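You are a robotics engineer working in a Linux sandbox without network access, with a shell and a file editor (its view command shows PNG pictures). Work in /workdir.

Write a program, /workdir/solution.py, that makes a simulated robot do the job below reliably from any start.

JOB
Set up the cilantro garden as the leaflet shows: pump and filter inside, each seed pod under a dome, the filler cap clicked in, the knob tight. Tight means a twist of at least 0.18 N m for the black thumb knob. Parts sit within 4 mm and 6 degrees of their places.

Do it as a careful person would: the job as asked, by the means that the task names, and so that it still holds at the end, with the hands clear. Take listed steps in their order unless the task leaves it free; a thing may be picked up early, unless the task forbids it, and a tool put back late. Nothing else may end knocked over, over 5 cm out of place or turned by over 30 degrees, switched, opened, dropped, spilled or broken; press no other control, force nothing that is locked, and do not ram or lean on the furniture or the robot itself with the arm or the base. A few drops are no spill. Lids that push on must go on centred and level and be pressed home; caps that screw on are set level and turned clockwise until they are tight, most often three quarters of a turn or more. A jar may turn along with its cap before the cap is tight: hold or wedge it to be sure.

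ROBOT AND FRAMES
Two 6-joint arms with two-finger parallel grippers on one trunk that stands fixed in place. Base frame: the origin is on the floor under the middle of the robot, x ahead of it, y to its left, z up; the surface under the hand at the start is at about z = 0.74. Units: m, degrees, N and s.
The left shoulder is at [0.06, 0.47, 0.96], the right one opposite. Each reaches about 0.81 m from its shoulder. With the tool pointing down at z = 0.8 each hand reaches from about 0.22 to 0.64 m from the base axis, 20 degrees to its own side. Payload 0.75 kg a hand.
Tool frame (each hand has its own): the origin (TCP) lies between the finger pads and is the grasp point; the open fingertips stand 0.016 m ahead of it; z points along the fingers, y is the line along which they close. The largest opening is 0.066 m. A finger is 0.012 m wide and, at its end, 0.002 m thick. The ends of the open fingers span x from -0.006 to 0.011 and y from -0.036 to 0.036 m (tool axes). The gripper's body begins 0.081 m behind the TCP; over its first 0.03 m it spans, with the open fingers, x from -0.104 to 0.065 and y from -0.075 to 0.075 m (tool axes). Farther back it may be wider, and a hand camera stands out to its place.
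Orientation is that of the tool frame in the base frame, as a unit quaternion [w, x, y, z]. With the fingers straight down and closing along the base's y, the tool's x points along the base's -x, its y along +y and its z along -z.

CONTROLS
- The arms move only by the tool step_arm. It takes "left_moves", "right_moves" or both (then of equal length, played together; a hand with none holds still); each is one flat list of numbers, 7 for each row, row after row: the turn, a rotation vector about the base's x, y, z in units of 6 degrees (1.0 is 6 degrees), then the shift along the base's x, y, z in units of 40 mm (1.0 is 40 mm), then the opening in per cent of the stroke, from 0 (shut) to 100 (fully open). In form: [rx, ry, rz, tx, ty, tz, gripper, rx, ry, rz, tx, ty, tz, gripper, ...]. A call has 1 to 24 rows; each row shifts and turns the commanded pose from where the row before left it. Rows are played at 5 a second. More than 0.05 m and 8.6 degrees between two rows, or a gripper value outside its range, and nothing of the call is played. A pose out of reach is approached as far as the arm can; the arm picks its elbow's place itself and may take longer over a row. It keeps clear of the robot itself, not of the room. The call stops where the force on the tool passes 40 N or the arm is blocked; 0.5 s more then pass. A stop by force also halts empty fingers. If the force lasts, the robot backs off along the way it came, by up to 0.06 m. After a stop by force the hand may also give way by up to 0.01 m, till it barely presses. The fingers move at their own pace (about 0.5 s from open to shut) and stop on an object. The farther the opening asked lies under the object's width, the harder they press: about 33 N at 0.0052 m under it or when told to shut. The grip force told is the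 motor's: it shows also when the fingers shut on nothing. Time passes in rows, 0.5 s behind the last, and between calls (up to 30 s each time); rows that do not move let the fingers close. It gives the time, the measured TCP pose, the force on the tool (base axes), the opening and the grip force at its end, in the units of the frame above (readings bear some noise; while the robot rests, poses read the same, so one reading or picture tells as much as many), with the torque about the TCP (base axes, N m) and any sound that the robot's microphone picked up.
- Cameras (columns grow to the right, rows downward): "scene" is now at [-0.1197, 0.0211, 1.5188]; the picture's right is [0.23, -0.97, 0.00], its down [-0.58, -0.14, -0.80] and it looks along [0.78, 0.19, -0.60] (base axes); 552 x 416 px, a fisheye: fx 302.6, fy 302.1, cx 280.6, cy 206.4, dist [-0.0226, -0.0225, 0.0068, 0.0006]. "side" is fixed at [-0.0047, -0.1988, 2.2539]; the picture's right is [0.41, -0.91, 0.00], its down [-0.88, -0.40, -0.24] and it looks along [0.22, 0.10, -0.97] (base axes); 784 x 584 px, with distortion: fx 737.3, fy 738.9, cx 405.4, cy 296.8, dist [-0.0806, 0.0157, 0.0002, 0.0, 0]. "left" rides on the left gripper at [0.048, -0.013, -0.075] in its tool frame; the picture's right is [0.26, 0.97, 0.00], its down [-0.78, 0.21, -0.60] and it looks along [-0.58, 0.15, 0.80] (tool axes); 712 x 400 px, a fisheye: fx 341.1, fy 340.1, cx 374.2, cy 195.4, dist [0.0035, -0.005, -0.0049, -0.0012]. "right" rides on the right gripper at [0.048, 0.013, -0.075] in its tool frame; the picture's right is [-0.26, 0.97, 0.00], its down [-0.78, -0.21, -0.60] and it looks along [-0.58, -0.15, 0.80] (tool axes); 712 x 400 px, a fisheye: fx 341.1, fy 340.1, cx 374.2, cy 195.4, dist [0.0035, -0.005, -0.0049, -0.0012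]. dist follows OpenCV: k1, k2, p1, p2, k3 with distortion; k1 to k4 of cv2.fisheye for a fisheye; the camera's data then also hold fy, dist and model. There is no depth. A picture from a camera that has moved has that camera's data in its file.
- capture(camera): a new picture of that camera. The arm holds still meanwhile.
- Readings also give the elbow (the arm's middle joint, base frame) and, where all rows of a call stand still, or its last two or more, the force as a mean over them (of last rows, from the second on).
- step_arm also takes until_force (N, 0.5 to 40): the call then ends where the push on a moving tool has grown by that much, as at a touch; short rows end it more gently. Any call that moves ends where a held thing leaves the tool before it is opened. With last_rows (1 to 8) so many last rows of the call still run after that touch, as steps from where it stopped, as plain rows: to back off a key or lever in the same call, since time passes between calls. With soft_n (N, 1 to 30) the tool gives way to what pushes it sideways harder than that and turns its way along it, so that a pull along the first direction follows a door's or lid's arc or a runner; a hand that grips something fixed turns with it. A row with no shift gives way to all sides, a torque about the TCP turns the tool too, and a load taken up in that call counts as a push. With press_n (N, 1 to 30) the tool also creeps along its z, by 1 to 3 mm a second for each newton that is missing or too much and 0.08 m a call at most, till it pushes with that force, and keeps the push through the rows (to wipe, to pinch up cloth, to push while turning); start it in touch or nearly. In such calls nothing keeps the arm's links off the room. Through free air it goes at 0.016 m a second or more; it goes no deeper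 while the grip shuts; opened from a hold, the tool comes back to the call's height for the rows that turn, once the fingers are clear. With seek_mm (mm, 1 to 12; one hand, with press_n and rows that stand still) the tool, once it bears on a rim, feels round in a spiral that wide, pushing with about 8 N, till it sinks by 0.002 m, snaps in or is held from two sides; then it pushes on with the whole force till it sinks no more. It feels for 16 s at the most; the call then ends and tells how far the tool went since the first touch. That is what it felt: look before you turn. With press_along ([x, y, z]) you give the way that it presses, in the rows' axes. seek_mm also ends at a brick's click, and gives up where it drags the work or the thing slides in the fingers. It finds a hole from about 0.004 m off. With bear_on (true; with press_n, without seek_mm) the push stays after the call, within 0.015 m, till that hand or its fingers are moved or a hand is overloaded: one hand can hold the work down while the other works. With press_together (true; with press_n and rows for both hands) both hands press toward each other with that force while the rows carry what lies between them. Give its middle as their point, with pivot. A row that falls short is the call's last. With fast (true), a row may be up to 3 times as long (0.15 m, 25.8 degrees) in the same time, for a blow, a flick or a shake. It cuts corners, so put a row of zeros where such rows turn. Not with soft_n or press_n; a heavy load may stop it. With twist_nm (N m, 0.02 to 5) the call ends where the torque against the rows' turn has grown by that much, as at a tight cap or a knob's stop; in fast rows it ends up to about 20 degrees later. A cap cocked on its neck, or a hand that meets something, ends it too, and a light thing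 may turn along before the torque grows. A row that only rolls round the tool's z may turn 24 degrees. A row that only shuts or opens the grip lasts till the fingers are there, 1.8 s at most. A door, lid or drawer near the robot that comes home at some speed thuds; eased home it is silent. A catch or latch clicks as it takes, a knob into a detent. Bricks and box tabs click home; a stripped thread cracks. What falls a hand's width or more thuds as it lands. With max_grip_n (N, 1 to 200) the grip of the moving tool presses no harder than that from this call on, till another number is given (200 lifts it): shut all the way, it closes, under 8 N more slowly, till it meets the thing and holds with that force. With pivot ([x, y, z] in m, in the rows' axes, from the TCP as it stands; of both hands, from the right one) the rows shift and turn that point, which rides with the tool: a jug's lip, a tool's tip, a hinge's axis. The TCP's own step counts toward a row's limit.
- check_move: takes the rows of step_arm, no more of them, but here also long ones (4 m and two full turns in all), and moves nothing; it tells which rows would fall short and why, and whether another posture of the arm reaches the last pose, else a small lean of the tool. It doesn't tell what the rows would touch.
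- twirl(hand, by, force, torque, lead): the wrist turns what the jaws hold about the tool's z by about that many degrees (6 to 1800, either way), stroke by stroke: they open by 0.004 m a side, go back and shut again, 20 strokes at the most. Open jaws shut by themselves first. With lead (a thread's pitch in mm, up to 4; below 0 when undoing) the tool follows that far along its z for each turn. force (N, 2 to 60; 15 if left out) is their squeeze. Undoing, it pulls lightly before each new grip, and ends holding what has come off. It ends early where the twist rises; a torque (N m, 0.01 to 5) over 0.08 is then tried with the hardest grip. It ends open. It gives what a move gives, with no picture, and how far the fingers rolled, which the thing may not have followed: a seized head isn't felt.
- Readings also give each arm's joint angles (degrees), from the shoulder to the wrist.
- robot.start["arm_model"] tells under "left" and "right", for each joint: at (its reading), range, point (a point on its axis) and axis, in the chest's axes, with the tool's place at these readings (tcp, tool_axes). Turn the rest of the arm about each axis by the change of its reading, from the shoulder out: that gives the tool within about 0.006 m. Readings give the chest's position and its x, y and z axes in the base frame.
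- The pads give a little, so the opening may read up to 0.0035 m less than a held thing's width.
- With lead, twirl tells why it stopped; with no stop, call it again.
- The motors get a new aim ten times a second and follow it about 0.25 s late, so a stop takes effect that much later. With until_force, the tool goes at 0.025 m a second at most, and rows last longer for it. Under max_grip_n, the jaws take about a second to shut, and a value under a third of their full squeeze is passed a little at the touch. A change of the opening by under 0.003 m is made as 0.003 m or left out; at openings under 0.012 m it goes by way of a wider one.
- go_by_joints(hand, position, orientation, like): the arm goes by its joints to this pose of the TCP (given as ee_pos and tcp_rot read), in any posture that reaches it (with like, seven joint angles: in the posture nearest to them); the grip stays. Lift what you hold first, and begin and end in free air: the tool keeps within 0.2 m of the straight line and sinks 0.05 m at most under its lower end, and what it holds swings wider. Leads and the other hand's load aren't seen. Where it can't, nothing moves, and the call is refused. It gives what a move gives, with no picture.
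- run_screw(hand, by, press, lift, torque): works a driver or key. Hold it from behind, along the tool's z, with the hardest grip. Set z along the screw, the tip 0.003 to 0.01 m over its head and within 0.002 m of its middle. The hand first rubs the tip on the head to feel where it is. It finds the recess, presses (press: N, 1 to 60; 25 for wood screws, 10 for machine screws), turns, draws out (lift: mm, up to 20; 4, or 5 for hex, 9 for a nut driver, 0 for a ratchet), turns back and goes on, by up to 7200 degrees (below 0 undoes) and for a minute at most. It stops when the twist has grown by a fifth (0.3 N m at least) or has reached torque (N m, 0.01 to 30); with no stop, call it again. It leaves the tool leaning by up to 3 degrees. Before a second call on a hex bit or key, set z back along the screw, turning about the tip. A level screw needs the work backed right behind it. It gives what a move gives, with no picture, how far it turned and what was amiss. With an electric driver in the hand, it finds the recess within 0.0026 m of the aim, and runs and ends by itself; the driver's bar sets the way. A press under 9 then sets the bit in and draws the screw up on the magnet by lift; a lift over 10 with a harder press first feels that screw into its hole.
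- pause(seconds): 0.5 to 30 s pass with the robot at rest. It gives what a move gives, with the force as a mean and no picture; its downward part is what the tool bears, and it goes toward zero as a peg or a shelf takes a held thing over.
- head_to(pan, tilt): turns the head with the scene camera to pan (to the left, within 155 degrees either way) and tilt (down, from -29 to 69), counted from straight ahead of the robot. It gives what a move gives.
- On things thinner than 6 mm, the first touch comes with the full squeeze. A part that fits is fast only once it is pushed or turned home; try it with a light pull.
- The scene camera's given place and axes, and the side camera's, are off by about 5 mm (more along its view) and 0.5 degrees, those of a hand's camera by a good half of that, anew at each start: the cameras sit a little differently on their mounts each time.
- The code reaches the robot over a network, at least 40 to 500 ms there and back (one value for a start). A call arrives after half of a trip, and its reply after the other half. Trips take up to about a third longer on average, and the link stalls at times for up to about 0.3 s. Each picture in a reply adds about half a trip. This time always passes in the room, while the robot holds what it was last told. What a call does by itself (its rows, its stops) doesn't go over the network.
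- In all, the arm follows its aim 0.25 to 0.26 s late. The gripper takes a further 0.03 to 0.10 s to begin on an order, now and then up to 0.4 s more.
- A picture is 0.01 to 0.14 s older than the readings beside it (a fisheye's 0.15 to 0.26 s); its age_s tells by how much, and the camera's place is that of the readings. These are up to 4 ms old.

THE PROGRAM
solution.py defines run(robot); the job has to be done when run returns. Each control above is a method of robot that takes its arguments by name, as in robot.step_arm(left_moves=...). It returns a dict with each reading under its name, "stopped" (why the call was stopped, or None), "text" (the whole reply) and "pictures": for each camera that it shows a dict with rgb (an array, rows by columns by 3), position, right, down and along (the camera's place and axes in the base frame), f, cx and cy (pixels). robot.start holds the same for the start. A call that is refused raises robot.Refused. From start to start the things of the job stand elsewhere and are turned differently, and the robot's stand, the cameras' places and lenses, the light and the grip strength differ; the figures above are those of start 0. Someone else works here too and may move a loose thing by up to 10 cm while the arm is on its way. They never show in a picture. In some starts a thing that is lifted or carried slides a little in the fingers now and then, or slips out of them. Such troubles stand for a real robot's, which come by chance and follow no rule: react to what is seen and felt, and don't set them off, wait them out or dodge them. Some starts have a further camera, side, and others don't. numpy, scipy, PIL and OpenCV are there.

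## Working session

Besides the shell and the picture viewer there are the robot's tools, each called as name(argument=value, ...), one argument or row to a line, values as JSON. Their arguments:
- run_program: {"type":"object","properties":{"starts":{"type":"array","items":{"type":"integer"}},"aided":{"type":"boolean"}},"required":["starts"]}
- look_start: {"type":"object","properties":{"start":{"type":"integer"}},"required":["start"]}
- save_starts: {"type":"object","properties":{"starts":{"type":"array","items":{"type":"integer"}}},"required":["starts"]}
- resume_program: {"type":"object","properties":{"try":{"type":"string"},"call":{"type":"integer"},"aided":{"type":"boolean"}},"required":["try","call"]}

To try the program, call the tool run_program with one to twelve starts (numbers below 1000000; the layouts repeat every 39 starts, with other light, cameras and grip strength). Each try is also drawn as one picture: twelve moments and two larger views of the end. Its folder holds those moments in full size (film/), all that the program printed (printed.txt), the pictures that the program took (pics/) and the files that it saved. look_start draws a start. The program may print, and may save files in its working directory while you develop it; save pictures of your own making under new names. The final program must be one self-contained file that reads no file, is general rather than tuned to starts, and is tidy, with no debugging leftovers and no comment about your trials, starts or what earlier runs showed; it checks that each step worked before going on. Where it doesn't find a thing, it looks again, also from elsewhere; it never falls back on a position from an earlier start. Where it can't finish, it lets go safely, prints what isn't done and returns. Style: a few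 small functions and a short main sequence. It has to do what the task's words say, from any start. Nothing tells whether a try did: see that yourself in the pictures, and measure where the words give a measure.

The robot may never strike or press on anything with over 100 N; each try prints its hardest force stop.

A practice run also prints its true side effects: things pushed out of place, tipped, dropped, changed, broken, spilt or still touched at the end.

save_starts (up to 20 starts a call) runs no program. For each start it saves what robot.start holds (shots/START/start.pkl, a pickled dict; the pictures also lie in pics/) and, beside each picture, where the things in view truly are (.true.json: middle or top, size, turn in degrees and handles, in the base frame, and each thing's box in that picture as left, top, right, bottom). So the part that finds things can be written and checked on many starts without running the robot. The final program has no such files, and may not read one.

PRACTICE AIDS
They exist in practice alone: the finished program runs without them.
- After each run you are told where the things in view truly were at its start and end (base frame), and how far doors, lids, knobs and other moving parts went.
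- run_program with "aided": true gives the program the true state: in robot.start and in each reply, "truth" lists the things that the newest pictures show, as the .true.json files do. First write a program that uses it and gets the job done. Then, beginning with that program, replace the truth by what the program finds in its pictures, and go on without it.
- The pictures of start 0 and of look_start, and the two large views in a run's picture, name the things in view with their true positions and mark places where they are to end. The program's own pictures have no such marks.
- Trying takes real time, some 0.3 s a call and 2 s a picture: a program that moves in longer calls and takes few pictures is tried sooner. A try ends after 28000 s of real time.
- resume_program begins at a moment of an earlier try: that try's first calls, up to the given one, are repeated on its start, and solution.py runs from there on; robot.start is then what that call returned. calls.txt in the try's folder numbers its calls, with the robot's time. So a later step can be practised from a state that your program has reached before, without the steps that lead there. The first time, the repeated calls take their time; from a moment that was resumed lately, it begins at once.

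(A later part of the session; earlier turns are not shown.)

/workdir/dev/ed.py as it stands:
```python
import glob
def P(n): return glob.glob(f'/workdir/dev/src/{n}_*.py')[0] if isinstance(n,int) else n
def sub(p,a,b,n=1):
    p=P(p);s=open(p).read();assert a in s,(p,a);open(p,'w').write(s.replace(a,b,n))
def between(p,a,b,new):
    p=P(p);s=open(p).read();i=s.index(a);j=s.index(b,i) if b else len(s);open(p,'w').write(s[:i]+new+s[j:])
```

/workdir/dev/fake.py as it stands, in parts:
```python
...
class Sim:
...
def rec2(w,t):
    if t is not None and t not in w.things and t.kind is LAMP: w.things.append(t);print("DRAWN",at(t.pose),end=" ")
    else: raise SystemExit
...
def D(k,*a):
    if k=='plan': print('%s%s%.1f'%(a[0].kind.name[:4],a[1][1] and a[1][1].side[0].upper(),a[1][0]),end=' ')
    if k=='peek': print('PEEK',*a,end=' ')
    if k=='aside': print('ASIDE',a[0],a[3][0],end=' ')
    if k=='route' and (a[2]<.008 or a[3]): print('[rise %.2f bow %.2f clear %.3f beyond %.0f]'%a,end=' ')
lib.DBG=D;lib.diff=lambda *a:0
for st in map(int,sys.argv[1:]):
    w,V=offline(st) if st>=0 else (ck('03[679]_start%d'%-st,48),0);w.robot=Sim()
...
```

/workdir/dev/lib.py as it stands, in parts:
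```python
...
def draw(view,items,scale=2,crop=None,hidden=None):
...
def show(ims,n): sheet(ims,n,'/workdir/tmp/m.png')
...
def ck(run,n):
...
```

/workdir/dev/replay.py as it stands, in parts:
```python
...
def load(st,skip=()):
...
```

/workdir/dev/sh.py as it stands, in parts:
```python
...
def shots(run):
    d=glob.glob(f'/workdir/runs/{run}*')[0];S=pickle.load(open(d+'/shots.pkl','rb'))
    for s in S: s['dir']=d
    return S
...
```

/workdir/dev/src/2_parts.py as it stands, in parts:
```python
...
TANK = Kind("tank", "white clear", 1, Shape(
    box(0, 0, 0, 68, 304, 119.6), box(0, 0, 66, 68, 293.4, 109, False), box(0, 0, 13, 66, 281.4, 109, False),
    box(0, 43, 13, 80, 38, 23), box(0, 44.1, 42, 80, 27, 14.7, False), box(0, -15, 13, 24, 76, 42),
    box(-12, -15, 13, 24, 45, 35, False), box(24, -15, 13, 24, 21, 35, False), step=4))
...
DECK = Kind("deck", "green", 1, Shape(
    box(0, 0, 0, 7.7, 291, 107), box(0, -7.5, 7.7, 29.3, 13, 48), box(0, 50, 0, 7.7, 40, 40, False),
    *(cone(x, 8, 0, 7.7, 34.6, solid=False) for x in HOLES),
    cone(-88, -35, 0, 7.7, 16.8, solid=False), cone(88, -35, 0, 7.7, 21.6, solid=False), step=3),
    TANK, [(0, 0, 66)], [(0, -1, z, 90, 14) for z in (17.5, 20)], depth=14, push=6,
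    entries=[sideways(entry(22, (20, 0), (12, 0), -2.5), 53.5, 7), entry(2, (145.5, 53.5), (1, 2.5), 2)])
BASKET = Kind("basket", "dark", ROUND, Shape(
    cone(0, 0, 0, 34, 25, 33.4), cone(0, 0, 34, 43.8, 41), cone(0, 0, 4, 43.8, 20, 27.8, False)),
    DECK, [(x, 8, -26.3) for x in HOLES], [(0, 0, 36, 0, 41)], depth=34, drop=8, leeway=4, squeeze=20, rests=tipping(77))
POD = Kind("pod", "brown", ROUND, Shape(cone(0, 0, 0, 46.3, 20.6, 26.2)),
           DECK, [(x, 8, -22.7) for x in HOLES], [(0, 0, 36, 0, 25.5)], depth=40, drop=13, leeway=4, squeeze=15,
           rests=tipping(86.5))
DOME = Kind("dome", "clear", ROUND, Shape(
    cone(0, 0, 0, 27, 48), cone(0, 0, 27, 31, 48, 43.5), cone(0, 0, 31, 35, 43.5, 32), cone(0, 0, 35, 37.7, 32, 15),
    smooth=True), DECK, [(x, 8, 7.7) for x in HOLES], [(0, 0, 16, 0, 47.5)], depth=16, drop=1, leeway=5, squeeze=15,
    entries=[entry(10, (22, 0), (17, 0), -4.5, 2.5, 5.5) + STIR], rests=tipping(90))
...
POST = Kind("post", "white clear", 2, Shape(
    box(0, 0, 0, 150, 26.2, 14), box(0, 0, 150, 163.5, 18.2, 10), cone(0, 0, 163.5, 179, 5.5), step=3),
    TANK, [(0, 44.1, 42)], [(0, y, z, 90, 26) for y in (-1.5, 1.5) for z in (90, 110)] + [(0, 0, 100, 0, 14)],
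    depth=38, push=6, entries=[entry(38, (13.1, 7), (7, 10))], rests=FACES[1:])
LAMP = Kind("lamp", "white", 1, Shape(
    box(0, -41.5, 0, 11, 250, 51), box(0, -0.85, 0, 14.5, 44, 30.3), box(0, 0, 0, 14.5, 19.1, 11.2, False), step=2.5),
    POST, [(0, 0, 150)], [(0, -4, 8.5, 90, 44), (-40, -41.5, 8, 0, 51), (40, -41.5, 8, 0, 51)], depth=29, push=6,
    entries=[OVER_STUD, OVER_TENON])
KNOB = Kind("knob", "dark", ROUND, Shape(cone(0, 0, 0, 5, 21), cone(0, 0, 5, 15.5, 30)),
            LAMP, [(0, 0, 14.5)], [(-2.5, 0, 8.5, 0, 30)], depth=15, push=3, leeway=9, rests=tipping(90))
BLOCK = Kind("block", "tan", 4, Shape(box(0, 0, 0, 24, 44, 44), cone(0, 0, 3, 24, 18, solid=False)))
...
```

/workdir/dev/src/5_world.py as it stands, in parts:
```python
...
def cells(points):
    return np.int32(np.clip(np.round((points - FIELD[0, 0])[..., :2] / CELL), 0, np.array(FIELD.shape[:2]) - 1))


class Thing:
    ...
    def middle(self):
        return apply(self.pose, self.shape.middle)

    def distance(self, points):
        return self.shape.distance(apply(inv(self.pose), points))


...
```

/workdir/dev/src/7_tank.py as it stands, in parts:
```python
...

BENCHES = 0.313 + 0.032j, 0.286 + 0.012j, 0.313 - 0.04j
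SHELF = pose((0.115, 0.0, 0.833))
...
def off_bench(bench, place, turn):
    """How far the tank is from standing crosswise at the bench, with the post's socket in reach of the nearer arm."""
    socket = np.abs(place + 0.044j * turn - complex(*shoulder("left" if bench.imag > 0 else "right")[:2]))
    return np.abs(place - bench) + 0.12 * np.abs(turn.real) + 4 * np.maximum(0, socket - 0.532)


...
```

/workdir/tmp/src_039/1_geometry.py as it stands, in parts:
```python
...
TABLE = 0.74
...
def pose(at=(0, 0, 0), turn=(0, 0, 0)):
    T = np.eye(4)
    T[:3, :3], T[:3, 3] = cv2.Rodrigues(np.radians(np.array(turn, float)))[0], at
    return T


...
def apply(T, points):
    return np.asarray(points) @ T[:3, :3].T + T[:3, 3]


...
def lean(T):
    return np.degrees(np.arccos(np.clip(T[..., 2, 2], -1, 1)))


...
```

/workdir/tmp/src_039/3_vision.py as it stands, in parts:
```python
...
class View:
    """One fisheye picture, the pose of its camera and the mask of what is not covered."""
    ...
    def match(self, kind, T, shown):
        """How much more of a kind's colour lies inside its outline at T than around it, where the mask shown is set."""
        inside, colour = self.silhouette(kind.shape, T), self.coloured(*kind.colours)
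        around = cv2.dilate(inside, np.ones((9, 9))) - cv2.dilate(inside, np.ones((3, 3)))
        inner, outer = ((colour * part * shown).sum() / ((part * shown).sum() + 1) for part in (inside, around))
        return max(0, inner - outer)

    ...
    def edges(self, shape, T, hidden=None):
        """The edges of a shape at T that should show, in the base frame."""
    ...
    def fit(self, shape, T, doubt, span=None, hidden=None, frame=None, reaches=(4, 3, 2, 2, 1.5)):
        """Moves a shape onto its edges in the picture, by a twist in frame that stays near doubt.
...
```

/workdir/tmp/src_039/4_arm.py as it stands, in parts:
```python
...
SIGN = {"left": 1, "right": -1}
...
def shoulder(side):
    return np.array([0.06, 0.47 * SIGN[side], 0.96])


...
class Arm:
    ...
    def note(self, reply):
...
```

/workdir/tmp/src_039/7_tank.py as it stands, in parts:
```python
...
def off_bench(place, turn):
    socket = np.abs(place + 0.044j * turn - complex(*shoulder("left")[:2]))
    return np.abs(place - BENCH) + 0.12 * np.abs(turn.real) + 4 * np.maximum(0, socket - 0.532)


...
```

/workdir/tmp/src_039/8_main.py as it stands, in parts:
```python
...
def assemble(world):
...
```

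```bash
cd /workdir/dev; . ~/.env; sed -i 's/depth=15, push=3, leeway=9/depth=15, push=3, leeway=8/' src/2*; python - <<'E'
s=open('fake.py').read()
i=s.index('for st in map(int')
s=s[:i]+'''W=pickle.load(open('../tmp/layouts.pkl','rb'))
def rand(seed):
    r=np.random.default_rng(seed);run=W[int(r.choice(sorted(W)))];w=ck(run+'/../'+run,48);old=w.things;w.things=[];w.gone=[]
    def free(t,gap):
        p=apply(t.pose,t.shape.points[::3])
        return all(o.distance(p*[1,1,0]+[0,0,.745]).min()>gap and t.distance(apply(o.pose,o.shape.points[::3])*[1,1,0]+[0,0,.745]).min()>gap for o in w.things) and w.room[tuple(cells(p).T)].min()>.015 and p[:,0].min()>.17 and w.table[tuple(cells(p).T)].all()
    for t in sorted(old,key=lambda t:[TANK,DECK,BLOCK,LAMP,POST,t.kind].index(t.kind)):
        t.sightings=[];T0=t.pose;k=t.kind
        for n in range(3000):
            if k in (TANK,DECK): t.pose=pose(T0[:3,3]+[*r.uniform(-.025,.025,2),0],(0,0,r.uniform(-6,6)))@pose(-T0[:3,3])@T0 if n<50 else T0
            else:
                x,y=(r.choice([.3,.35,.4]),r.choice([.2,.2,.25,.3,.35,.4,.45])) if k is BLOCK else (r.uniform(.44,.72),r.uniform(.08,.46)) if k is LAMP else (r.uniform(.36,.55),r.uniform(.13,.43)) if k is POST else (r.uniform(.21,.69),r.uniform(-.65,.15 if r.random()<.4 else -.1)) if k in (BASKET,POD,DOME) else (r.uniform(.21,.71),r.uniform(-.08 if r.random()<.4 else .1,.58))
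                rest=k.rests[0];t.pose=pose((x,y,TABLE),(0,0,0 if k is BLOCK else r.uniform(-180,180)))@pose(-apply(rest,k.shape.middle)*[1,1,0])@rest
                if min(norm((t.middle()-shoulder(s))[:2]) for s in SIGN)>(.72 if k.is_long else .745): continue
            if free(t,.025) or k in (TANK,DECK) and n>=50: break
        w.things.append(t)
    return w
def get(a): return rand(int(a[1:])) if a[0]=='r' else ck(W[int(a)]+'/../'+W[int(a)],48)
if __name__=='__main__':
  for a in sys.argv[1:]:
    w=get(a);w.robot=Sim()
    for arm in w.arms: arm.robot=w.robot;arm.parked=False;arm.note(w.robot.start)
    t0=time.time();ok='OK'
    print(a,end=' ')
    try: assemble(w)
    except SystemExit: ok='FAIL';pickle.dump([(t.kind.name,t.pose) for t in w.things],open(f'../tmp/fail_{a}.pkl','wb'))
    print('=>',ok,a,'calls',w.robot.n,'cpu %.0f'%(time.time()-t0),flush=True)
'''
s=s.replace("    if k=='peek': print('PEEK',*a,end=' ')\n","    if k=='pull': print('PULL',end=' ')\n").replace("if t is not None and t not in w.things and t.kind is LAMP","if t is not None and t not in w.things and t.kind.is_long")
s=s.replace("print('%s%s%.1f'%(a[0].kind.name[:4],a[1][1] and a[1][1].side[0].upper(),a[1][0]),end=' ')","print('%s%s%.0f'%(a[0].kind.name[:2],a[1][1].side[0].upper(),a[1][0]) if a[1][1] else a[0].kind.name+'!',end=' ')")
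open('fake.py','w').write(s)
E
export OMP_NUM_THREADS=1; (python fake.py 23 26 > ../tmp/f1.txt 2>&1 &  python - > ../tmp/f2.txt 2>&1 <<'E'
import sys;sys.argv=['x']
import fake,lib
from fake import *
lib.BENCHES=lib.BENCHES[2:]
for a in ('23','18'):
    w=get(a);w.robot=Sim()
    for arm in w.arms: arm.robot=w.robot;arm.parked=False;arm.note(w.robot.start)
    try: assemble(w)
    except SystemExit: print('FAIL')
    print()
E
wait); cat ../tmp/f1.txt ../tmp/f2.txt
```

```text
23 deR3 ASIDE post l ASIDE cap l ASIDE knob l PULL PULL puL1 filter! ASIDE filter l fiL3 deL3 baR2 baR4 baR2 baR3 poR3 poR4 poR3 poR5 doR1 doR2 doR1 doR1 gaL2 caL2 poL8 lamp! ASIDE lamp l laL3 knL3 => OK 23 calls 441 cpu 48
26 deR3 PULL PULL puL1 filter! ASIDE filter r fiR3 deL3 baR2 baR5 baR4 baR5 poR3 poR6 poR3 poR4 doR1 doR3 doR1 doR2 gaL6 caL2 poL7 laL3 knL3 => OK 26 calls 376 cpu 31
deR3 ASIDE post l ASIDE cap l ASIDE knob l PULL PULL puL1 filter! ASIDE filter l fiL3 deR3 baR2 baR3 baR2 baR3 poR3 poR3 poR3 poR5 doR1 doR1 doR1 doR1 gaL2 caL5 poL8 lamp! ASIDE lamp l lamp! ASIDE lamp l lamp! ASIDE lamp l Trouble: the lamp can't be brought to its place
FAIL

deL3 ASIDE basket r ASIDE dome r PULL puL1 fiL4 deR3 baR2 baR3 baR2 baL4 poR3 poR4 poR3 poL5 doR1 doR2 doR1 doR1 gaL2 caL4 poL8 lamp! ASIDE lamp l lamp! ASIDE lamp l lamp! ASIDE lamp l Trouble: the lamp can't be brought to its place
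FAIL
```

```bash
cd /workdir/dev; . ~/.env; python - <<'E'
from ed import *
sub(7,', 0.286 + 0.012j, 0.313 - 0.04j',', 0.286 + 0.012j')
sub(7,'''shoulder("left" if bench.imag > 0 else "right")''','''shoulder("left")''')
sub(7,"in reach of the nearer arm","in reach of the left arm")
E
export OMP_NUM_THREADS=1; nohup python fake.py $(seq -f 'r%g' 1 24) > ../tmp/f1.txt 2>&1 &
cd /workdir/dev; cat src/3* | sed -n 1,180p
```

```text
# ---------------------------------------------------------------- pictures

# Colours against the table's wood, as logarithms of red / green, green / blue and green.
TONES = [("wood", 0, 0, 0), ("wood", 0.01, -0.02, -0.25), ("wood", 0, 0, 0.17), ("wood", -0.08, -0.08, 0.2),
         ("wood", 0.02, 0.02, -0.45), ("tan", -0.06, 0.01, 0.3), ("tan", -0.01, 0.11, -0.2),
         ("white", -0.26, -0.3, 0.65), ("white", -0.26, -0.32, 0.3), ("white", -0.28, -0.3, 1),
         ("clear", -0.21, -0.17, 0.25), ("dark", -0.2, -0.28, -0.55), ("dark", -0.16, -0.22, -1),
         ("dark", -0.19, -0.24, -0.2), ("brown", -0.05, -0.13, -0.45), ("brown", -0.05, -0.14, -0.1),
         ("red", 0.7, -0.25, -0.4),
         ("green", -0.65, 0.15, 0.38), ("green", -0.5, 0.12, 0),
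         ("blue", -0.55, -0.75, 0), ("blue", -0.42, -0.55, -0.5), ("blue", -0.33, -0.47, 0.05)]


class View:
    """One fisheye picture, the pose of its camera and the mask of what is not covered."""

    def __init__(self, picture):
        self.lens, self.rgb = picture, picture["rgb"]
        self.pose = np.eye(4)
        self.pose[:3] = np.c_[picture["right"], picture["down"], picture["along"], picture["position"]]
        self.pose = twist(untwist(self.pose))
        self.height, self.width = self.rgb.shape[:2]
        vivid = cv2.transform(self.soft(), np.eye(3) - 0.4 / 3)
        self.slopes = [np.int16(cv2.Sobel(vivid, cv2.CV_32F, *way, scale=16)) for way in ((1, 0), (0, 1))]
        self.grain = float(np.median(norm(self.slopes[0][::3, ::3], axis=2)))
        self.free = np.zeros((self.height, self.width), np.uint8)
        cv2.circle(self.free, (int(picture["cx"]), int(picture["cy"])), int(1.04 * picture["f"]), 1, -1)
        self.free[:3] = self.free[-3:] = self.free[:, :3] = self.free[:, -3:] = 0
        self.edge_maps = self.tones = None

    def soft(self):
        return cv2.GaussianBlur(self.rgb.astype(np.float32), (0, 0), 0.9)

    def warp(self, angle):
        return np.polyval([*self.lens["dist"][::-1], 1], np.minimum(angle ** 2, 1.7))

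    def project(self, points):
        x, y, z = np.moveaxis(apply(inv(self.pose), points), -1, 0)
        radius = np.hypot(x, y) + 1e-12
        angle = np.arctan2(radius, z)
        scale, lens = angle * self.warp(angle) / radius, self.lens
        return np.stack([lens["cx"] + lens["f"] * x * scale, lens["cy"] + lens["fy"] * y * scale], -1)

    def ground(self, pixels, z):
        """Where the rays of these pixels meet the height z."""
        flat = (np.asarray(pixels, float) - [self.lens["cx"], self.lens["cy"]]) / [self.lens["f"], self.lens["fy"]]
        angle = radius = norm(flat, axis=-1, keepdims=True)
        for _ in range(6):
            angle = radius / self.warp(angle)
        rays = np.concatenate([unit(flat) * np.sin(angle), np.cos(angle)], -1) @ self.pose[:3, :3].T
        return self.pose[:3, 3] + rays * (z - self.pose[2, 3]) / np.minimum(rays[..., 2:], -0.01)

    def sample(self, image, pixels):
        flat = np.asarray(pixels, np.float32).reshape(-1, 2)
        rows = np.resize(flat, (len(flat) // 512 + 1, 512, 2))
        values = cv2.remap(image, rows, None, cv2.INTER_LINEAR).reshape(-1, *image.shape[2:])
        return values[:len(flat)].reshape(np.shape(pixels)[:-1] + image.shape[2:])

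    def coloured(self, *names):
        """The mask of the pixels that have one of these colours."""
        if self.tones is None:
            logs = np.log(self.soft() + 8)
            warmth = logs[..., 0] - logs[..., 2]
            warm = (self.free > 0) & (warmth > 0.35) & (logs[..., 0] - logs[..., 1] < 0.5) & (logs[..., 1] > 4)
            usual = np.median(logs[warm], 0) if warm.sum() > 2000 else np.log(np.float32([128, 98, 72]))
            wood = np.float32((self.free > 0) & (np.abs(warmth - usual[0] + usual[2]) < 0.2) & (logs[..., 1] > usual[1] - 0.45))[..., None]
            near = cv2.blur(cv2.blur(np.dstack([logs * wood, wood]), (61, 61)), (61, 61))
            r, g, b = np.moveaxis(logs - (near[..., :3] + 0.002 * usual) / (near[..., 3:] + 0.002), -1, 0)
            self.tones, least = np.zeros_like(self.free), np.inf
            for k, (_, x, y, z) in enumerate(TONES):
                off = (r - g - x) ** 2 + (g - b - y) ** 2 + 0.16 * (g - z) ** 2
                self.tones[off < least], least = k, np.minimum(least, off)
        return np.uint8([tone[0] in names for tone in TONES])[self.tones]

    def silhouette(self, shape, T):
        mask, eye = np.zeros_like(self.free), self.pose[:3, 3]
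        for points in shape.hulls:
            rays = apply(T, points) - eye
            rays = unit(rays[cv2.convexHull(np.float32(rays[:, :2] / np.minimum(rays[:, 2:], -0.005)), returnPoints=False)])
            rim = rays + (np.roll(rays, -1, 0) - rays) * np.arange(8)[:, None] / 8
            cv2.fillPoly(mask, [np.int32(self.project(eye + rim.reshape(-1, 3)) * 4)], 1, shift=2)
        return mask

    def match(self, kind, T, shown):
        """How much more of a kind's colour lies inside its outline at T than around it, where the mask shown is set."""
        inside, colour = self.silhouette(kind.shape, T), self.coloured(*kind.colours)
        around = cv2.dilate(inside, np.ones((9, 9))) - cv2.dilate(inside, np.ones((3, 3)))
        inner, outer = ((colour * part * shown).sum() / ((part * shown).sum() + 1) for part in (inside, around))
        return max(0, inner - outer)

    def cover(self, corners):
        """Masks out the convex body with these corners."""
        share = np.linspace(0, 1, 7 if len(corners) < 20 else 1)[:, None, None, None]
        points = corners if len(share) == 1 else corners[:, None] * share + corners * (1 - share)
        hull = cv2.convexHull(np.clip(self.project(points.reshape(-1, 3)), -2000, 2000).astype(np.int32))
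        cv2.fillConvexPoly(self.free, hull, 0)
        cv2.polylines(self.free, [hull], True, 0, 7)

    def contrast(self, gx, gy, a, b):
        """How plainly (0 to 1) an edge with the normal (a, b) shows in these slopes."""
        across, along = gx * a + gy * b, gy * a - gx * b
        g = np.sqrt(np.einsum("...i,...i", across, across)) - np.sqrt(np.einsum("...i,...i", along, along))
        return np.maximum(g, 0) / (np.abs(g) + 4 * self.grain)

    def normals(self, points, ways):
        pixels = self.project(points)
        way = unit(self.project(points + ways * 1e-4) - pixels)
        return pixels, np.c_[-way[:, 1], way[:, 0]]

    def rates(self, points, frame):
        """The shift in pixels of the points for each unit of a twist in this frame."""
        axes = frame[:3, :3].T
        moves = np.concatenate([axes + 0 * points[:, None],
                                np.cross(np.radians(axes), (points - frame[:3, 3])[:, None]) * 1000], 1)
        shifts = self.project(points[:, None] + moves * 1e-5) - self.project(points)[:, None]
        return np.swapaxes(shifts, 1, 2) * ([1e5] * 3 + [1e2] * 3)

    def nearest_edges(self, pixels, normals, reach):
        """How far along each normal the picture has an edge, and how plain that is."""
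        steps = np.arange(-reach - 0.5, reach + 0.6, 0.5)
        line = pixels[:, None] + normals[:, None] * steps[:, None]
        g = self.contrast(*(self.sample(s, line) for s in self.slopes), *normals.T[..., None, None])
        peaks = g[:, 1:-1] * (g[:, 1:-1] >= g[:, :-2]) * (g[:, 1:-1] > g[:, 2:])
        i, k = np.arange(len(g)), np.argmax(peaks * np.exp(-(steps[1:-1] / reach) ** 2), 1)
        a, b, c = g[i, k], g[i, k + 1], g[i, k + 2]
        offsets = steps[k + 1] + 0.25 * np.clip((a - c) / (a - 2 * b + c - 1e-6), -1, 1)
        return offsets, np.clip(2 * peaks[i, k] - 0.4, 0, 1)

    def search(self, points, ways, frame, span, fine=2.0):
        """The twist within span that lays these edges best on the picture's."""
        if self.edge_maps is None:
            turns = np.arange(8, dtype=np.float32) * np.pi / 8
            self.edge_maps = np.array([np.uint8(255 * np.where(self.free, cv2.GaussianBlur(self.contrast(
                *self.slopes, np.cos(t), np.sin(t)), (0, 0), 0.8), 0.15)) for t in turns])
        some = np.linspace(0, len(points) - 1, min(200, len(points))).astype(int)
        (pixels, normals), rates = self.normals(points[some], ways[some]), self.rates(points[some], frame)
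        counts = np.ceil(np.array(span) * np.sqrt((rates ** 2).sum(1).mean(0)) / fine).astype(int)
        twists = grid(*(np.linspace(-a, a, 2 * n + 1) for a, n in zip(span, counts)))
        kinds, scores = np.round(np.arctan2(normals[:, 1], normals[:, 0]) * 8 / np.pi).astype(int) % 8, []
        for batch in np.array_split(twists, len(twists) // 2000 + 1):
            u, v = (np.clip(batch @ rates[:, k].T + pixels[:, k] + 0.5, 0, size - 1).astype(int)
                    for k, size in enumerate((self.width, self.height)))
            scores.append(self.edge_maps[kinds, v, u].mean(1))
        return twists[np.argmax(np.concatenate(scores))]

    def edges(self, shape, T, hidden=None):
        """The edges of a shape at T that should show, in the base frame."""
        points, ways = shape.outline(apply(inv(T), self.pose[:3, 3]))
        points, ways = apply(T, points), ways @ T[:3, :3].T
        shown = self.sample(self.free, self.project(points)) > 0
        if hidden:
            shown[shown] = ~hidden(points[shown], self.pose[:3, 3])
        return points[shown], ways[shown]

    def fit(self, shape, T, doubt, span=None, hidden=None, frame=None, reaches=(4, 3, 2, 2, 1.5)):
        """Moves a shape onto its edges in the picture, by a twist in frame that stays near doubt.

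        Gives the pose, the share of its edges that were found and the information matrix."""
        frame = pose(T[:3, 3]) if frame is None else frame
        prior, x = (np.array(doubt) + 1e-7) ** -2, np.zeros(6)
        for k, reach in enumerate(((None,) if span else ()) + reaches):
            move = frame @ twist(x) @ inv(frame)
            if k in (0, 1 if span else 0, 3):
                points, ways = self.edges(shape, move @ T, hidden)
                points, ways = apply(inv(move), points), ways @ move[:3, :3]
            if len(points) < 12:
                return T, 0.0, np.zeros((6, 6))
            if reach is None:
                x = self.search(points, ways, frame, span)
                continue
            pixels, normals = self.normals(apply(move, points), ways @ move[:3, :3].T)
            offsets, plain = self.nearest_edges(pixels, normals, reach)
            J, step = np.einsum("ni,nij->nj", normals, self.rates(apply(move, points), frame @ pose(x[:3]))), np.zeros(6)
            for _ in range(4):
                weighted = J.T * plain / (4 + ((offsets - J @ step) * 6 / reach) ** 2)
                step = np.linalg.solve(weighted @ J + np.diag(prior), weighted @ offsets - prior * x)
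            x = x + step
        return frame @ twist(x) @ inv(frame) @ T, np.mean(plain * (np.abs(offsets - J @ step) < 1)), weighted @ J
```

```bash
cd /workdir/dev; . ~/.env; cat >> lib.py <<'E'
def views_of(run,a,b):
    d=glob.glob(f'/workdir/runs/{run}')[0];out={}
    for s in pickle.load(open(d+'/shots.pkl','rb')):
        if a<=s['n']<=b and s['arm'] and s['n'] not in out:
            v=View(dict(s['lens'],rgb=cv2.imread(d+'/'+s['file'])[...,::-1].copy()));v.pose=s['pose'];v.free=np.unpackbits(s['free'])[:v.free.size].reshape(v.free.shape);v.unknown=v.bare=v.free;v.n=s['n'];v.things=s['things'];v.truth=s['truth'];out[s['n']]=v
    return list(out.values())
E
cat > t17.py <<'E'
from lib import *
def evidence(view,kind,T,hidden):
    U,share,_=view.fit(kind.shape,T,[0.004,0.004,0.002,1,1,5],[0.007,0.007,0,0,0,0],hidden,pose(apply(T,kind.shape.middle)))
    n=len(view.edges(kind.shape,U,hidden)[0])
    return n,share,view.match(kind,U,view.unknown),U
cases=[('039_start24',692,702,KNOB,(508,262),'side'),('039_start24',708,717,KNOB,(506,262),'side'),('039_start24',705,705,KNOB,(506,262),'side'),('039_start123',710,719,KNOB,(446,220),'down'),('039_start123',722,722,KNOB,(446,220),'down'),('039_start123',815,815,KNOB,(444,219),'down'),('039_start123',691,691,KNOB,(443,545),'up'),('039_start24',643,643,KNOB,(274,261),'up'),('039_start119',708,708,KNOB,(414,336),'up')]
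ims=[]
for run,a,b,k,p,true in cases:
    V=views_of(run,a,b);print(run,a,true,[v.n for v in V]);t0=time.time()
    for rest in k.rests:
        best=None
        for yaw in (range(0,360,20) if 20<lean(rest)<160 else [0]):
            T=pose((p[0]/1e3,p[1]/1e3,TABLE),(0,0,yaw))@pose(-apply(rest,k.shape.middle)*[1,1,0])@rest
            r=[evidence(v,k,T,None) for v in V];sc=sum(n*(s-.4) for n,s,m,U in r)
            if best is None or sc>best[0]: best=sc,yaw,r
        print('   lean %3.0f ev %5.1f yaw %3d'%(lean(rest),*best[:2]),' '.join('(%d %.2f %.2f)'%x[:3] for x in best[2]))
    if len(V)>1: ims+=[draw(v,[(k.shape,x[3])],3,(230,200)) for v,x in zip(V,best[2])]
show(ims,5)
E
python t17.py; cat ../tmp/f1.txt | sed -E 's/(ba|po|do)[RL][0-9] //g' | cut -c1-250
```

```text
039_start24 692 side [695, 698, 702]
   lean   0 ev  17.6 yaw   0 (92 0.47 0.66) (92 0.29 0.38) (92 0.63 0.76)
   lean  90 ev  18.9 yaw 100 (124 0.49 0.80) (124 0.40 0.82) (115 0.46 0.70)
   lean 180 ev -14.9 yaw   0 (136 0.36 0.68) (136 0.31 0.62) (136 0.41 0.79)
039_start24 708 side [710, 713, 717]
   lean   0 ev  24.5 yaw   0 (92 0.54 0.66) (92 0.27 0.60) (92 0.66 0.74)
   lean  90 ev  20.2 yaw 100 (124 0.53 0.79) (124 0.38 0.82) (114 0.45 0.66)
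   lean 180 ev -10.6 yaw   0 (137 0.43 0.68) (137 0.26 0.63) (136 0.44 0.76)
039_start24 705 side [705]
   lean   0 ev -14.1 yaw   0 (90 0.24 0.67)
   lean  90 ev   6.8 yaw 280 (116 0.46 0.76)
   lean 180 ev -14.0 yaw   0 (134 0.30 0.51)
039_start123 710 down [712, 715, 719]
   lean   0 ev 113.5 yaw   0 (93 0.85 0.81) (92 0.81 0.83) (92 0.77 0.84)
   lean  90 ev -21.9 yaw 280 (116 0.41 0.71) (117 0.29 0.66) (124 0.32 0.75)
   lean 180 ev  88.5 yaw   0 (137 0.69 0.83) (136 0.60 0.86) (136 0.56 0.87)
039_start123 722 down [722]
   lean   0 ev  45.6 yaw   0 (90 0.91 0.85)
   lean  90 ev  -6.9 yaw 280 (114 0.34 0.68)
   lean 180 ev  40.7 yaw   0 (134 0.70 0.87)
039_start123 815 down [815]
   lean   0 ev  48.0 yaw   0 (90 0.93 0.85)
   lean  90 ev  -6.9 yaw 280 (113 0.34 0.55)
   lean 180 ev  38.5 yaw   0 (134 0.69 0.87)
039_start123 691 up [691]
   lean   0 ev  45.4 yaw   0 (90 0.90 0.84)
   lean  90 ev  -9.5 yaw 280 (114 0.32 0.67)
   lean 180 ev   1.4 yaw   0 (134 0.41 0.85)
039_start24 643 up [643]
   lean   0 ev  34.3 yaw   0 (90 0.78 0.81)
   lean  90 ev -14.2 yaw 160 (124 0.29 0.52)
   lean 180 ev  12.1 yaw   0 (134 0.49 0.81)
039_start119 708 up [708]
   lean   0 ev  39.9 yaw   0 (90 0.84 0.85)
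   lean  90 ev -15.6 yaw 320 (114 0.26 0.63)
   lean 180 ev  23.1 yaw   0 (134 0.57 0.87)
r1 deR3 Traceback (most recent call last):
  File "/workdir/dev/fake.py", line 65, in <module>
    try: assemble(w)
         ~~~~~~~~^^^
  File "<string>", line 1800, in assemble
  File "<string>", line 1692, in bring_tank
  File "<string>", line 1637, in pulls
IndexError: index 0 is out of bounds for axis 0 with size 0
```

```bash
cd /workdir/dev; ls; wc -l src/*; cat src/7*
```

```text
a.py
base.py
build.py
calib.py
cam.py
crops.py
dimfit.py
dims.py
dry.py
e.py
ed.py
fake.py
fing.py
fing2.py
fitdims.py
harness.py
lg.sh
lib.py
plot.py
replay.py
sh.py
shapes.py
sp.py
src
stat.py
t1.py
t10.py
t11.py
t12.py
t13.py
t14.py
t15.py
t16.py
t17.py
t2.py
t3.py
t4.py
t5.py
t6.py
t7.py
t8.py
t9.py
tries.py
vis.py
why.py
x.py
x_dome.py
x_lamp.py
  140 src/1_geometry.py
  110 src/2_parts.py
  217 src/3_vision.py
  209 src/4_arm.py
  335 src/5_world.py
  537 src/6_moves.py
  160 src/7_tank.py
  126 src/8_main.py
 1834 total
# ---------------------------------------------------------------- bringing the tank within reach

BENCHES = 0.313 + 0.032j, 0.286 + 0.012j
SHELF = pose((0.115, 0.0, 0.833))
PINCHES = [(complex(x, y), 0) for x in (-0.1, -0.055, 0.055, 0.1) for y in (-0.0571, 0.0571)] + [
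    (-0.0571j, 0), (-0.1463, 90), (0.1463, 90)]


def track_garden(world):
    """Finds the tank with all that is on it again, from the head. Gives that view."""
    for arm in world.arms:
        if not arm.parked:
            park(world, arm)
    view, tank = world.picture(), world.of(TANK)[0]
    garden, hidden, fits = Group([tank] + [t for t in world.garden() if t is not tank], TANK, DECK), hidden_by([world.plate]), []
    for x, y, yaw in grid((0, -0.07, 0.07), (0, -0.07, 0.07), (0, -14, 14, -28, 28)):
        T = pose(tank.pose[:3, 3] + [x, y, 0], (0, 0, yaw)) @ pose(-tank.pose[:3, 3]) @ tank.pose
        fits.append(view.fit(garden, T, [0.04, 0.04, 0.001, 0.1, 0.1, 8], [0.04, 0.04, 0, 0, 0, 8], hidden))
    T, share, _ = max(fits, key=lambda fit: fit[1])
    DBG("locate", view, tank, T, share)
    if share < 0.3:
        raise Trouble("the tank is lost")
    world.move_garden(flatten(T, tank.pose) @ inv(tank.pose))
    return view


def slide(place, turn, pinch, shift):
    """The tank's place and turn (complex numbers) after a point of it is pulled along a straight line."""
    lever = pinch * turn
    before = np.angle(lever * np.conj(shift))
    after = 2 * np.arctan(np.tan(before / 2) * np.exp(-np.abs(shift * lever) / (np.abs(lever) ** 2 + 0.09 ** 2)))
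    swing = np.exp(1j * (after - before))
    return place + lever + shift - lever * swing, turn * swing


def tank_pose(place, turn):
    return pose((place.real, place.imag, TABLE), (0, 0, np.angle(turn, deg=True)))


def find_bench(world):
    """The first of the places for the tank that leaves the block alone."""
    for bench in BENCHES:
        tank = Thing(TANK, tank_pose(bench, 1j))
        if all(tank.distance(apply(block.pose, BLOCK.shape.points)).min() > 0.01 for block in world.of(BLOCK)):
            break
    return bench


def off_bench(bench, place, turn):
    """How far the tank is from standing crosswise at the bench, with the post's socket in reach of the left arm."""
    socket = np.abs(place + 0.044j * turn - complex(*shoulder("left")[:2]))
    return np.abs(place - bench) + 0.12 * np.abs(turn.real) + 4 * np.maximum(0, socket - 0.532)


def reachable(*points):
    spans = [np.abs(np.array(np.broadcast_arrays(*points)) - complex(*shoulder(side)[:2])) for side in SIGN]
    return np.any([span.max(0) < 0.585 for span in spans], 0) & (points[-1].real > 0.25)


def pulls(world, tank, bench):
    """Plans of two pulls that bring the tank to the bench, the best first.

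    Gives for each the first pinch, the tank's poses in the first pull and in both, and the things in the way."""
    start = complex(*tank.pose[:2, 3]), complex(*tank.pose[:2, 0])
    spots, span = np.array([p for p, _ in PINCHES]), np.arange(-0.3, 0.301, 0.015)
    k, shift = (x.ravel() for x in np.meshgrid(np.arange(len(spots)), (span[:, None] + 1j * span).ravel()))
    held = start[0] + spots[k] * start[1]
    k, shift = (x[reachable(held, held + shift) & (np.abs(shift) > 0.01)] for x in (k, shift))
    place, turn = (x[:, None] for x in slide(*start, spots[k], shift))
    held, goal = place + spots * turn, bench + spots * 1j * np.sign(turn.imag)
    second = np.where(reachable(held, goal) & (off_bench(bench, place, turn) > 0.012), goal - held, 0)
    cost = (8 * np.maximum(0.01, off_bench(bench, *slide(place, turn, spots, second))) + off_bench(bench, place, turn) / 2
            + np.abs(shift)[:, None] + np.abs(second) + 0.1 * (second != 0))
    i, j = np.unravel_index(np.argsort(cost, None)[:4000], cost.shape)
    shares = np.linspace(0, 1, 9)
    places, turns = np.concatenate([slide(*start, spots[k[i], None], shift[i, None] * shares),
                                    slide(place[i], turn[i], spots[j, None], second[i, j, None] * shares)], 2)
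    others = [thing for thing in world.things if thing not in world.garden() and thing.pose[2, 3] < 0.8]
    gaps = []
    for thing in others:
        rim = apply(thing.pose, thing.shape.points[::len(thing.shape.points) // 16]) @ [1, 1j, 0]
        local = (rim - places[..., None]) / turns[..., None]
        gaps.append(np.maximum(np.abs(local.real) - 0.152, np.abs(local.imag) - 0.06).min(2))
    gaps, stays = np.array(gaps), np.array([thing.kind is BLOCK for thing in others])
    wanted = np.where(stays[:, None], np.minimum(gaps[..., 0] - 0.002, 0.006), np.clip(gaps[..., 0] - 0.002, 0.012, 0.025))
    blocked = gaps[..., 1:].min(2) < wanted
    corners = places[..., None] + turns[..., None] * (grid((-0.152, 0, 0.152), (-0.06, 0.06)) @ [1, 1j])
    room = world.room[tuple(np.moveaxis(cells(np.stack([corners.real, corners.imag, 0 * corners.real], -1)), -1, 0))].min(2)
    fine = (room.min(1) > min(0.02, room[0, 0] - 0.004)) & (corners.real.min((1, 2)) > 0.215)
    cost = cost[i, j] + (0.1 + 2 * np.array([thing.shape.radius for thing in others]) + 9 * stays) @ blocked + 5 * ~fine
    for n in np.argsort(cost)[:300]:
        poses = [tank_pose(*state) for state in zip(places[n], turns[n])]
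        yield PINCHES[k[i[n]]], poses[:9], poses, [thing for thing, hit in zip(others, blocked[:, n]) if hit]


def best_pinch(world, tank, pinch, poses, blockers):
    """The arm and the tool's pose in the tank's frame for a pull, or None."""
    grips = pose((pinch[0].real, pinch[0].imag, 0.043)) @ spin(2, pinch[1] + np.array([0, 180]))
    tools = (grips[:, None] @ spin(1, 180 + np.array([-20, -10, 0, 10, 20])) @ inv(PAD)).reshape(-1, 4, 4)
    path = np.array(poses)[::2, None] @ tools
    costs = np.array([effort(world, arm, path, 0.024, tank, *blockers).sum(0)
                      + NO_WAY * (np.abs(np.diff(arm.joints(path), axis=0)).max((0, 2)) > 90) for arm in world.arms])
    side, k = np.unravel_index(costs.argmin(), costs.shape)
    return (world.arms[side], tools[k]) if costs.min() < NO_WAY else None


def pull(world, tank, arm, tool, poses):
    arm.opening = 100
    travel(world, arm, backed(tank.pose @ tool, 0.07))
    seen = locate(world, look(world, arm), tank)
    if seen is None:
        return
    arm.opening = 100 * 0.026 / OPEN
    arm.line(backed(seen @ tool, 0.045))
    arm.settle(backed(seen @ tool, 0.045), 0.003, 1)
    arm.line(seen @ tool, pace=0.012)
    arm.settle(seen @ tool, 0.002, 2)
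    arm.spread(0, max_grip_n=200)
    arm.line(*(T @ tool for T in poses[1:]), pace=0.012)
    lag = (poses[-1] @ tool - arm.hand())[:3, 3] * [1, 1, 0]
    DBG("pull", arm, poses[-1] @ tool)
    arm.shift(lag, 3)
    arm.shift(-0.8 * lag, 2)
    world.move_garden(poses[-1] @ inv(tank.pose))
    arm.spread(0.026)
    arm.line(backed(arm.hand(), 0.06), pace=0.015)


def bring_tank(world):
    """Pulls the tank to where both hands reach all of it. The deck waits on the robot's base meanwhile."""
    for _ in range(24):
        tank, deck, bench = world.of(TANK)[0], world.of(DECK)[0], find_bench(world)
        if off_bench(bench, complex(*tank.pose[:2, 3]), complex(*tank.pose[:2, 0])) < 0.025:
            return
        if deck.pose[2, 3] < 0.8:
            spot = SHELF @ spin(2, 90 * np.sign(deck.pose[1, 0]))
            plan = best_grasp(world, deck, raised(spot, 0.008))
            DBG("plan", deck, plan)
            if plan[0] >= NO_WAY:
                put_aside(world, deck, (bench.real, np.sign(deck.pose[1, 3]) * 0.3, 0), then=raised(spot, 0.008))
                continue
            pick(world, deck, *plan[1:])
            set_down(world, plan[1], spot)
        for pinch, poses, swept, blockers in pulls(world, tank, bench):
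            how = best_pinch(world, tank, pinch, poses, blockers)
            if how and all(best_grasp(world, thing, thing.pose)[0] < NO_WAY for thing in blockers):
                break
        else:
            raise Trouble("there is no way to pull the tank near")
        DBG("pulls", pinch, swept, blockers, how)
        if blockers:
            side = -1 if blockers[0].kind in (BASKET, POD, DOME) else 1
            taken = [apply(T, TANK.shape.points * [1.12, 1.3, 1]) for T in swept]
            put_aside(world, blockers[0], (0.4, 0.35 * side, 0), taken)
        else:
            pull(world, tank, *how, poses)
            track_garden(world)
    raise Trouble("the tank does not come near")
```

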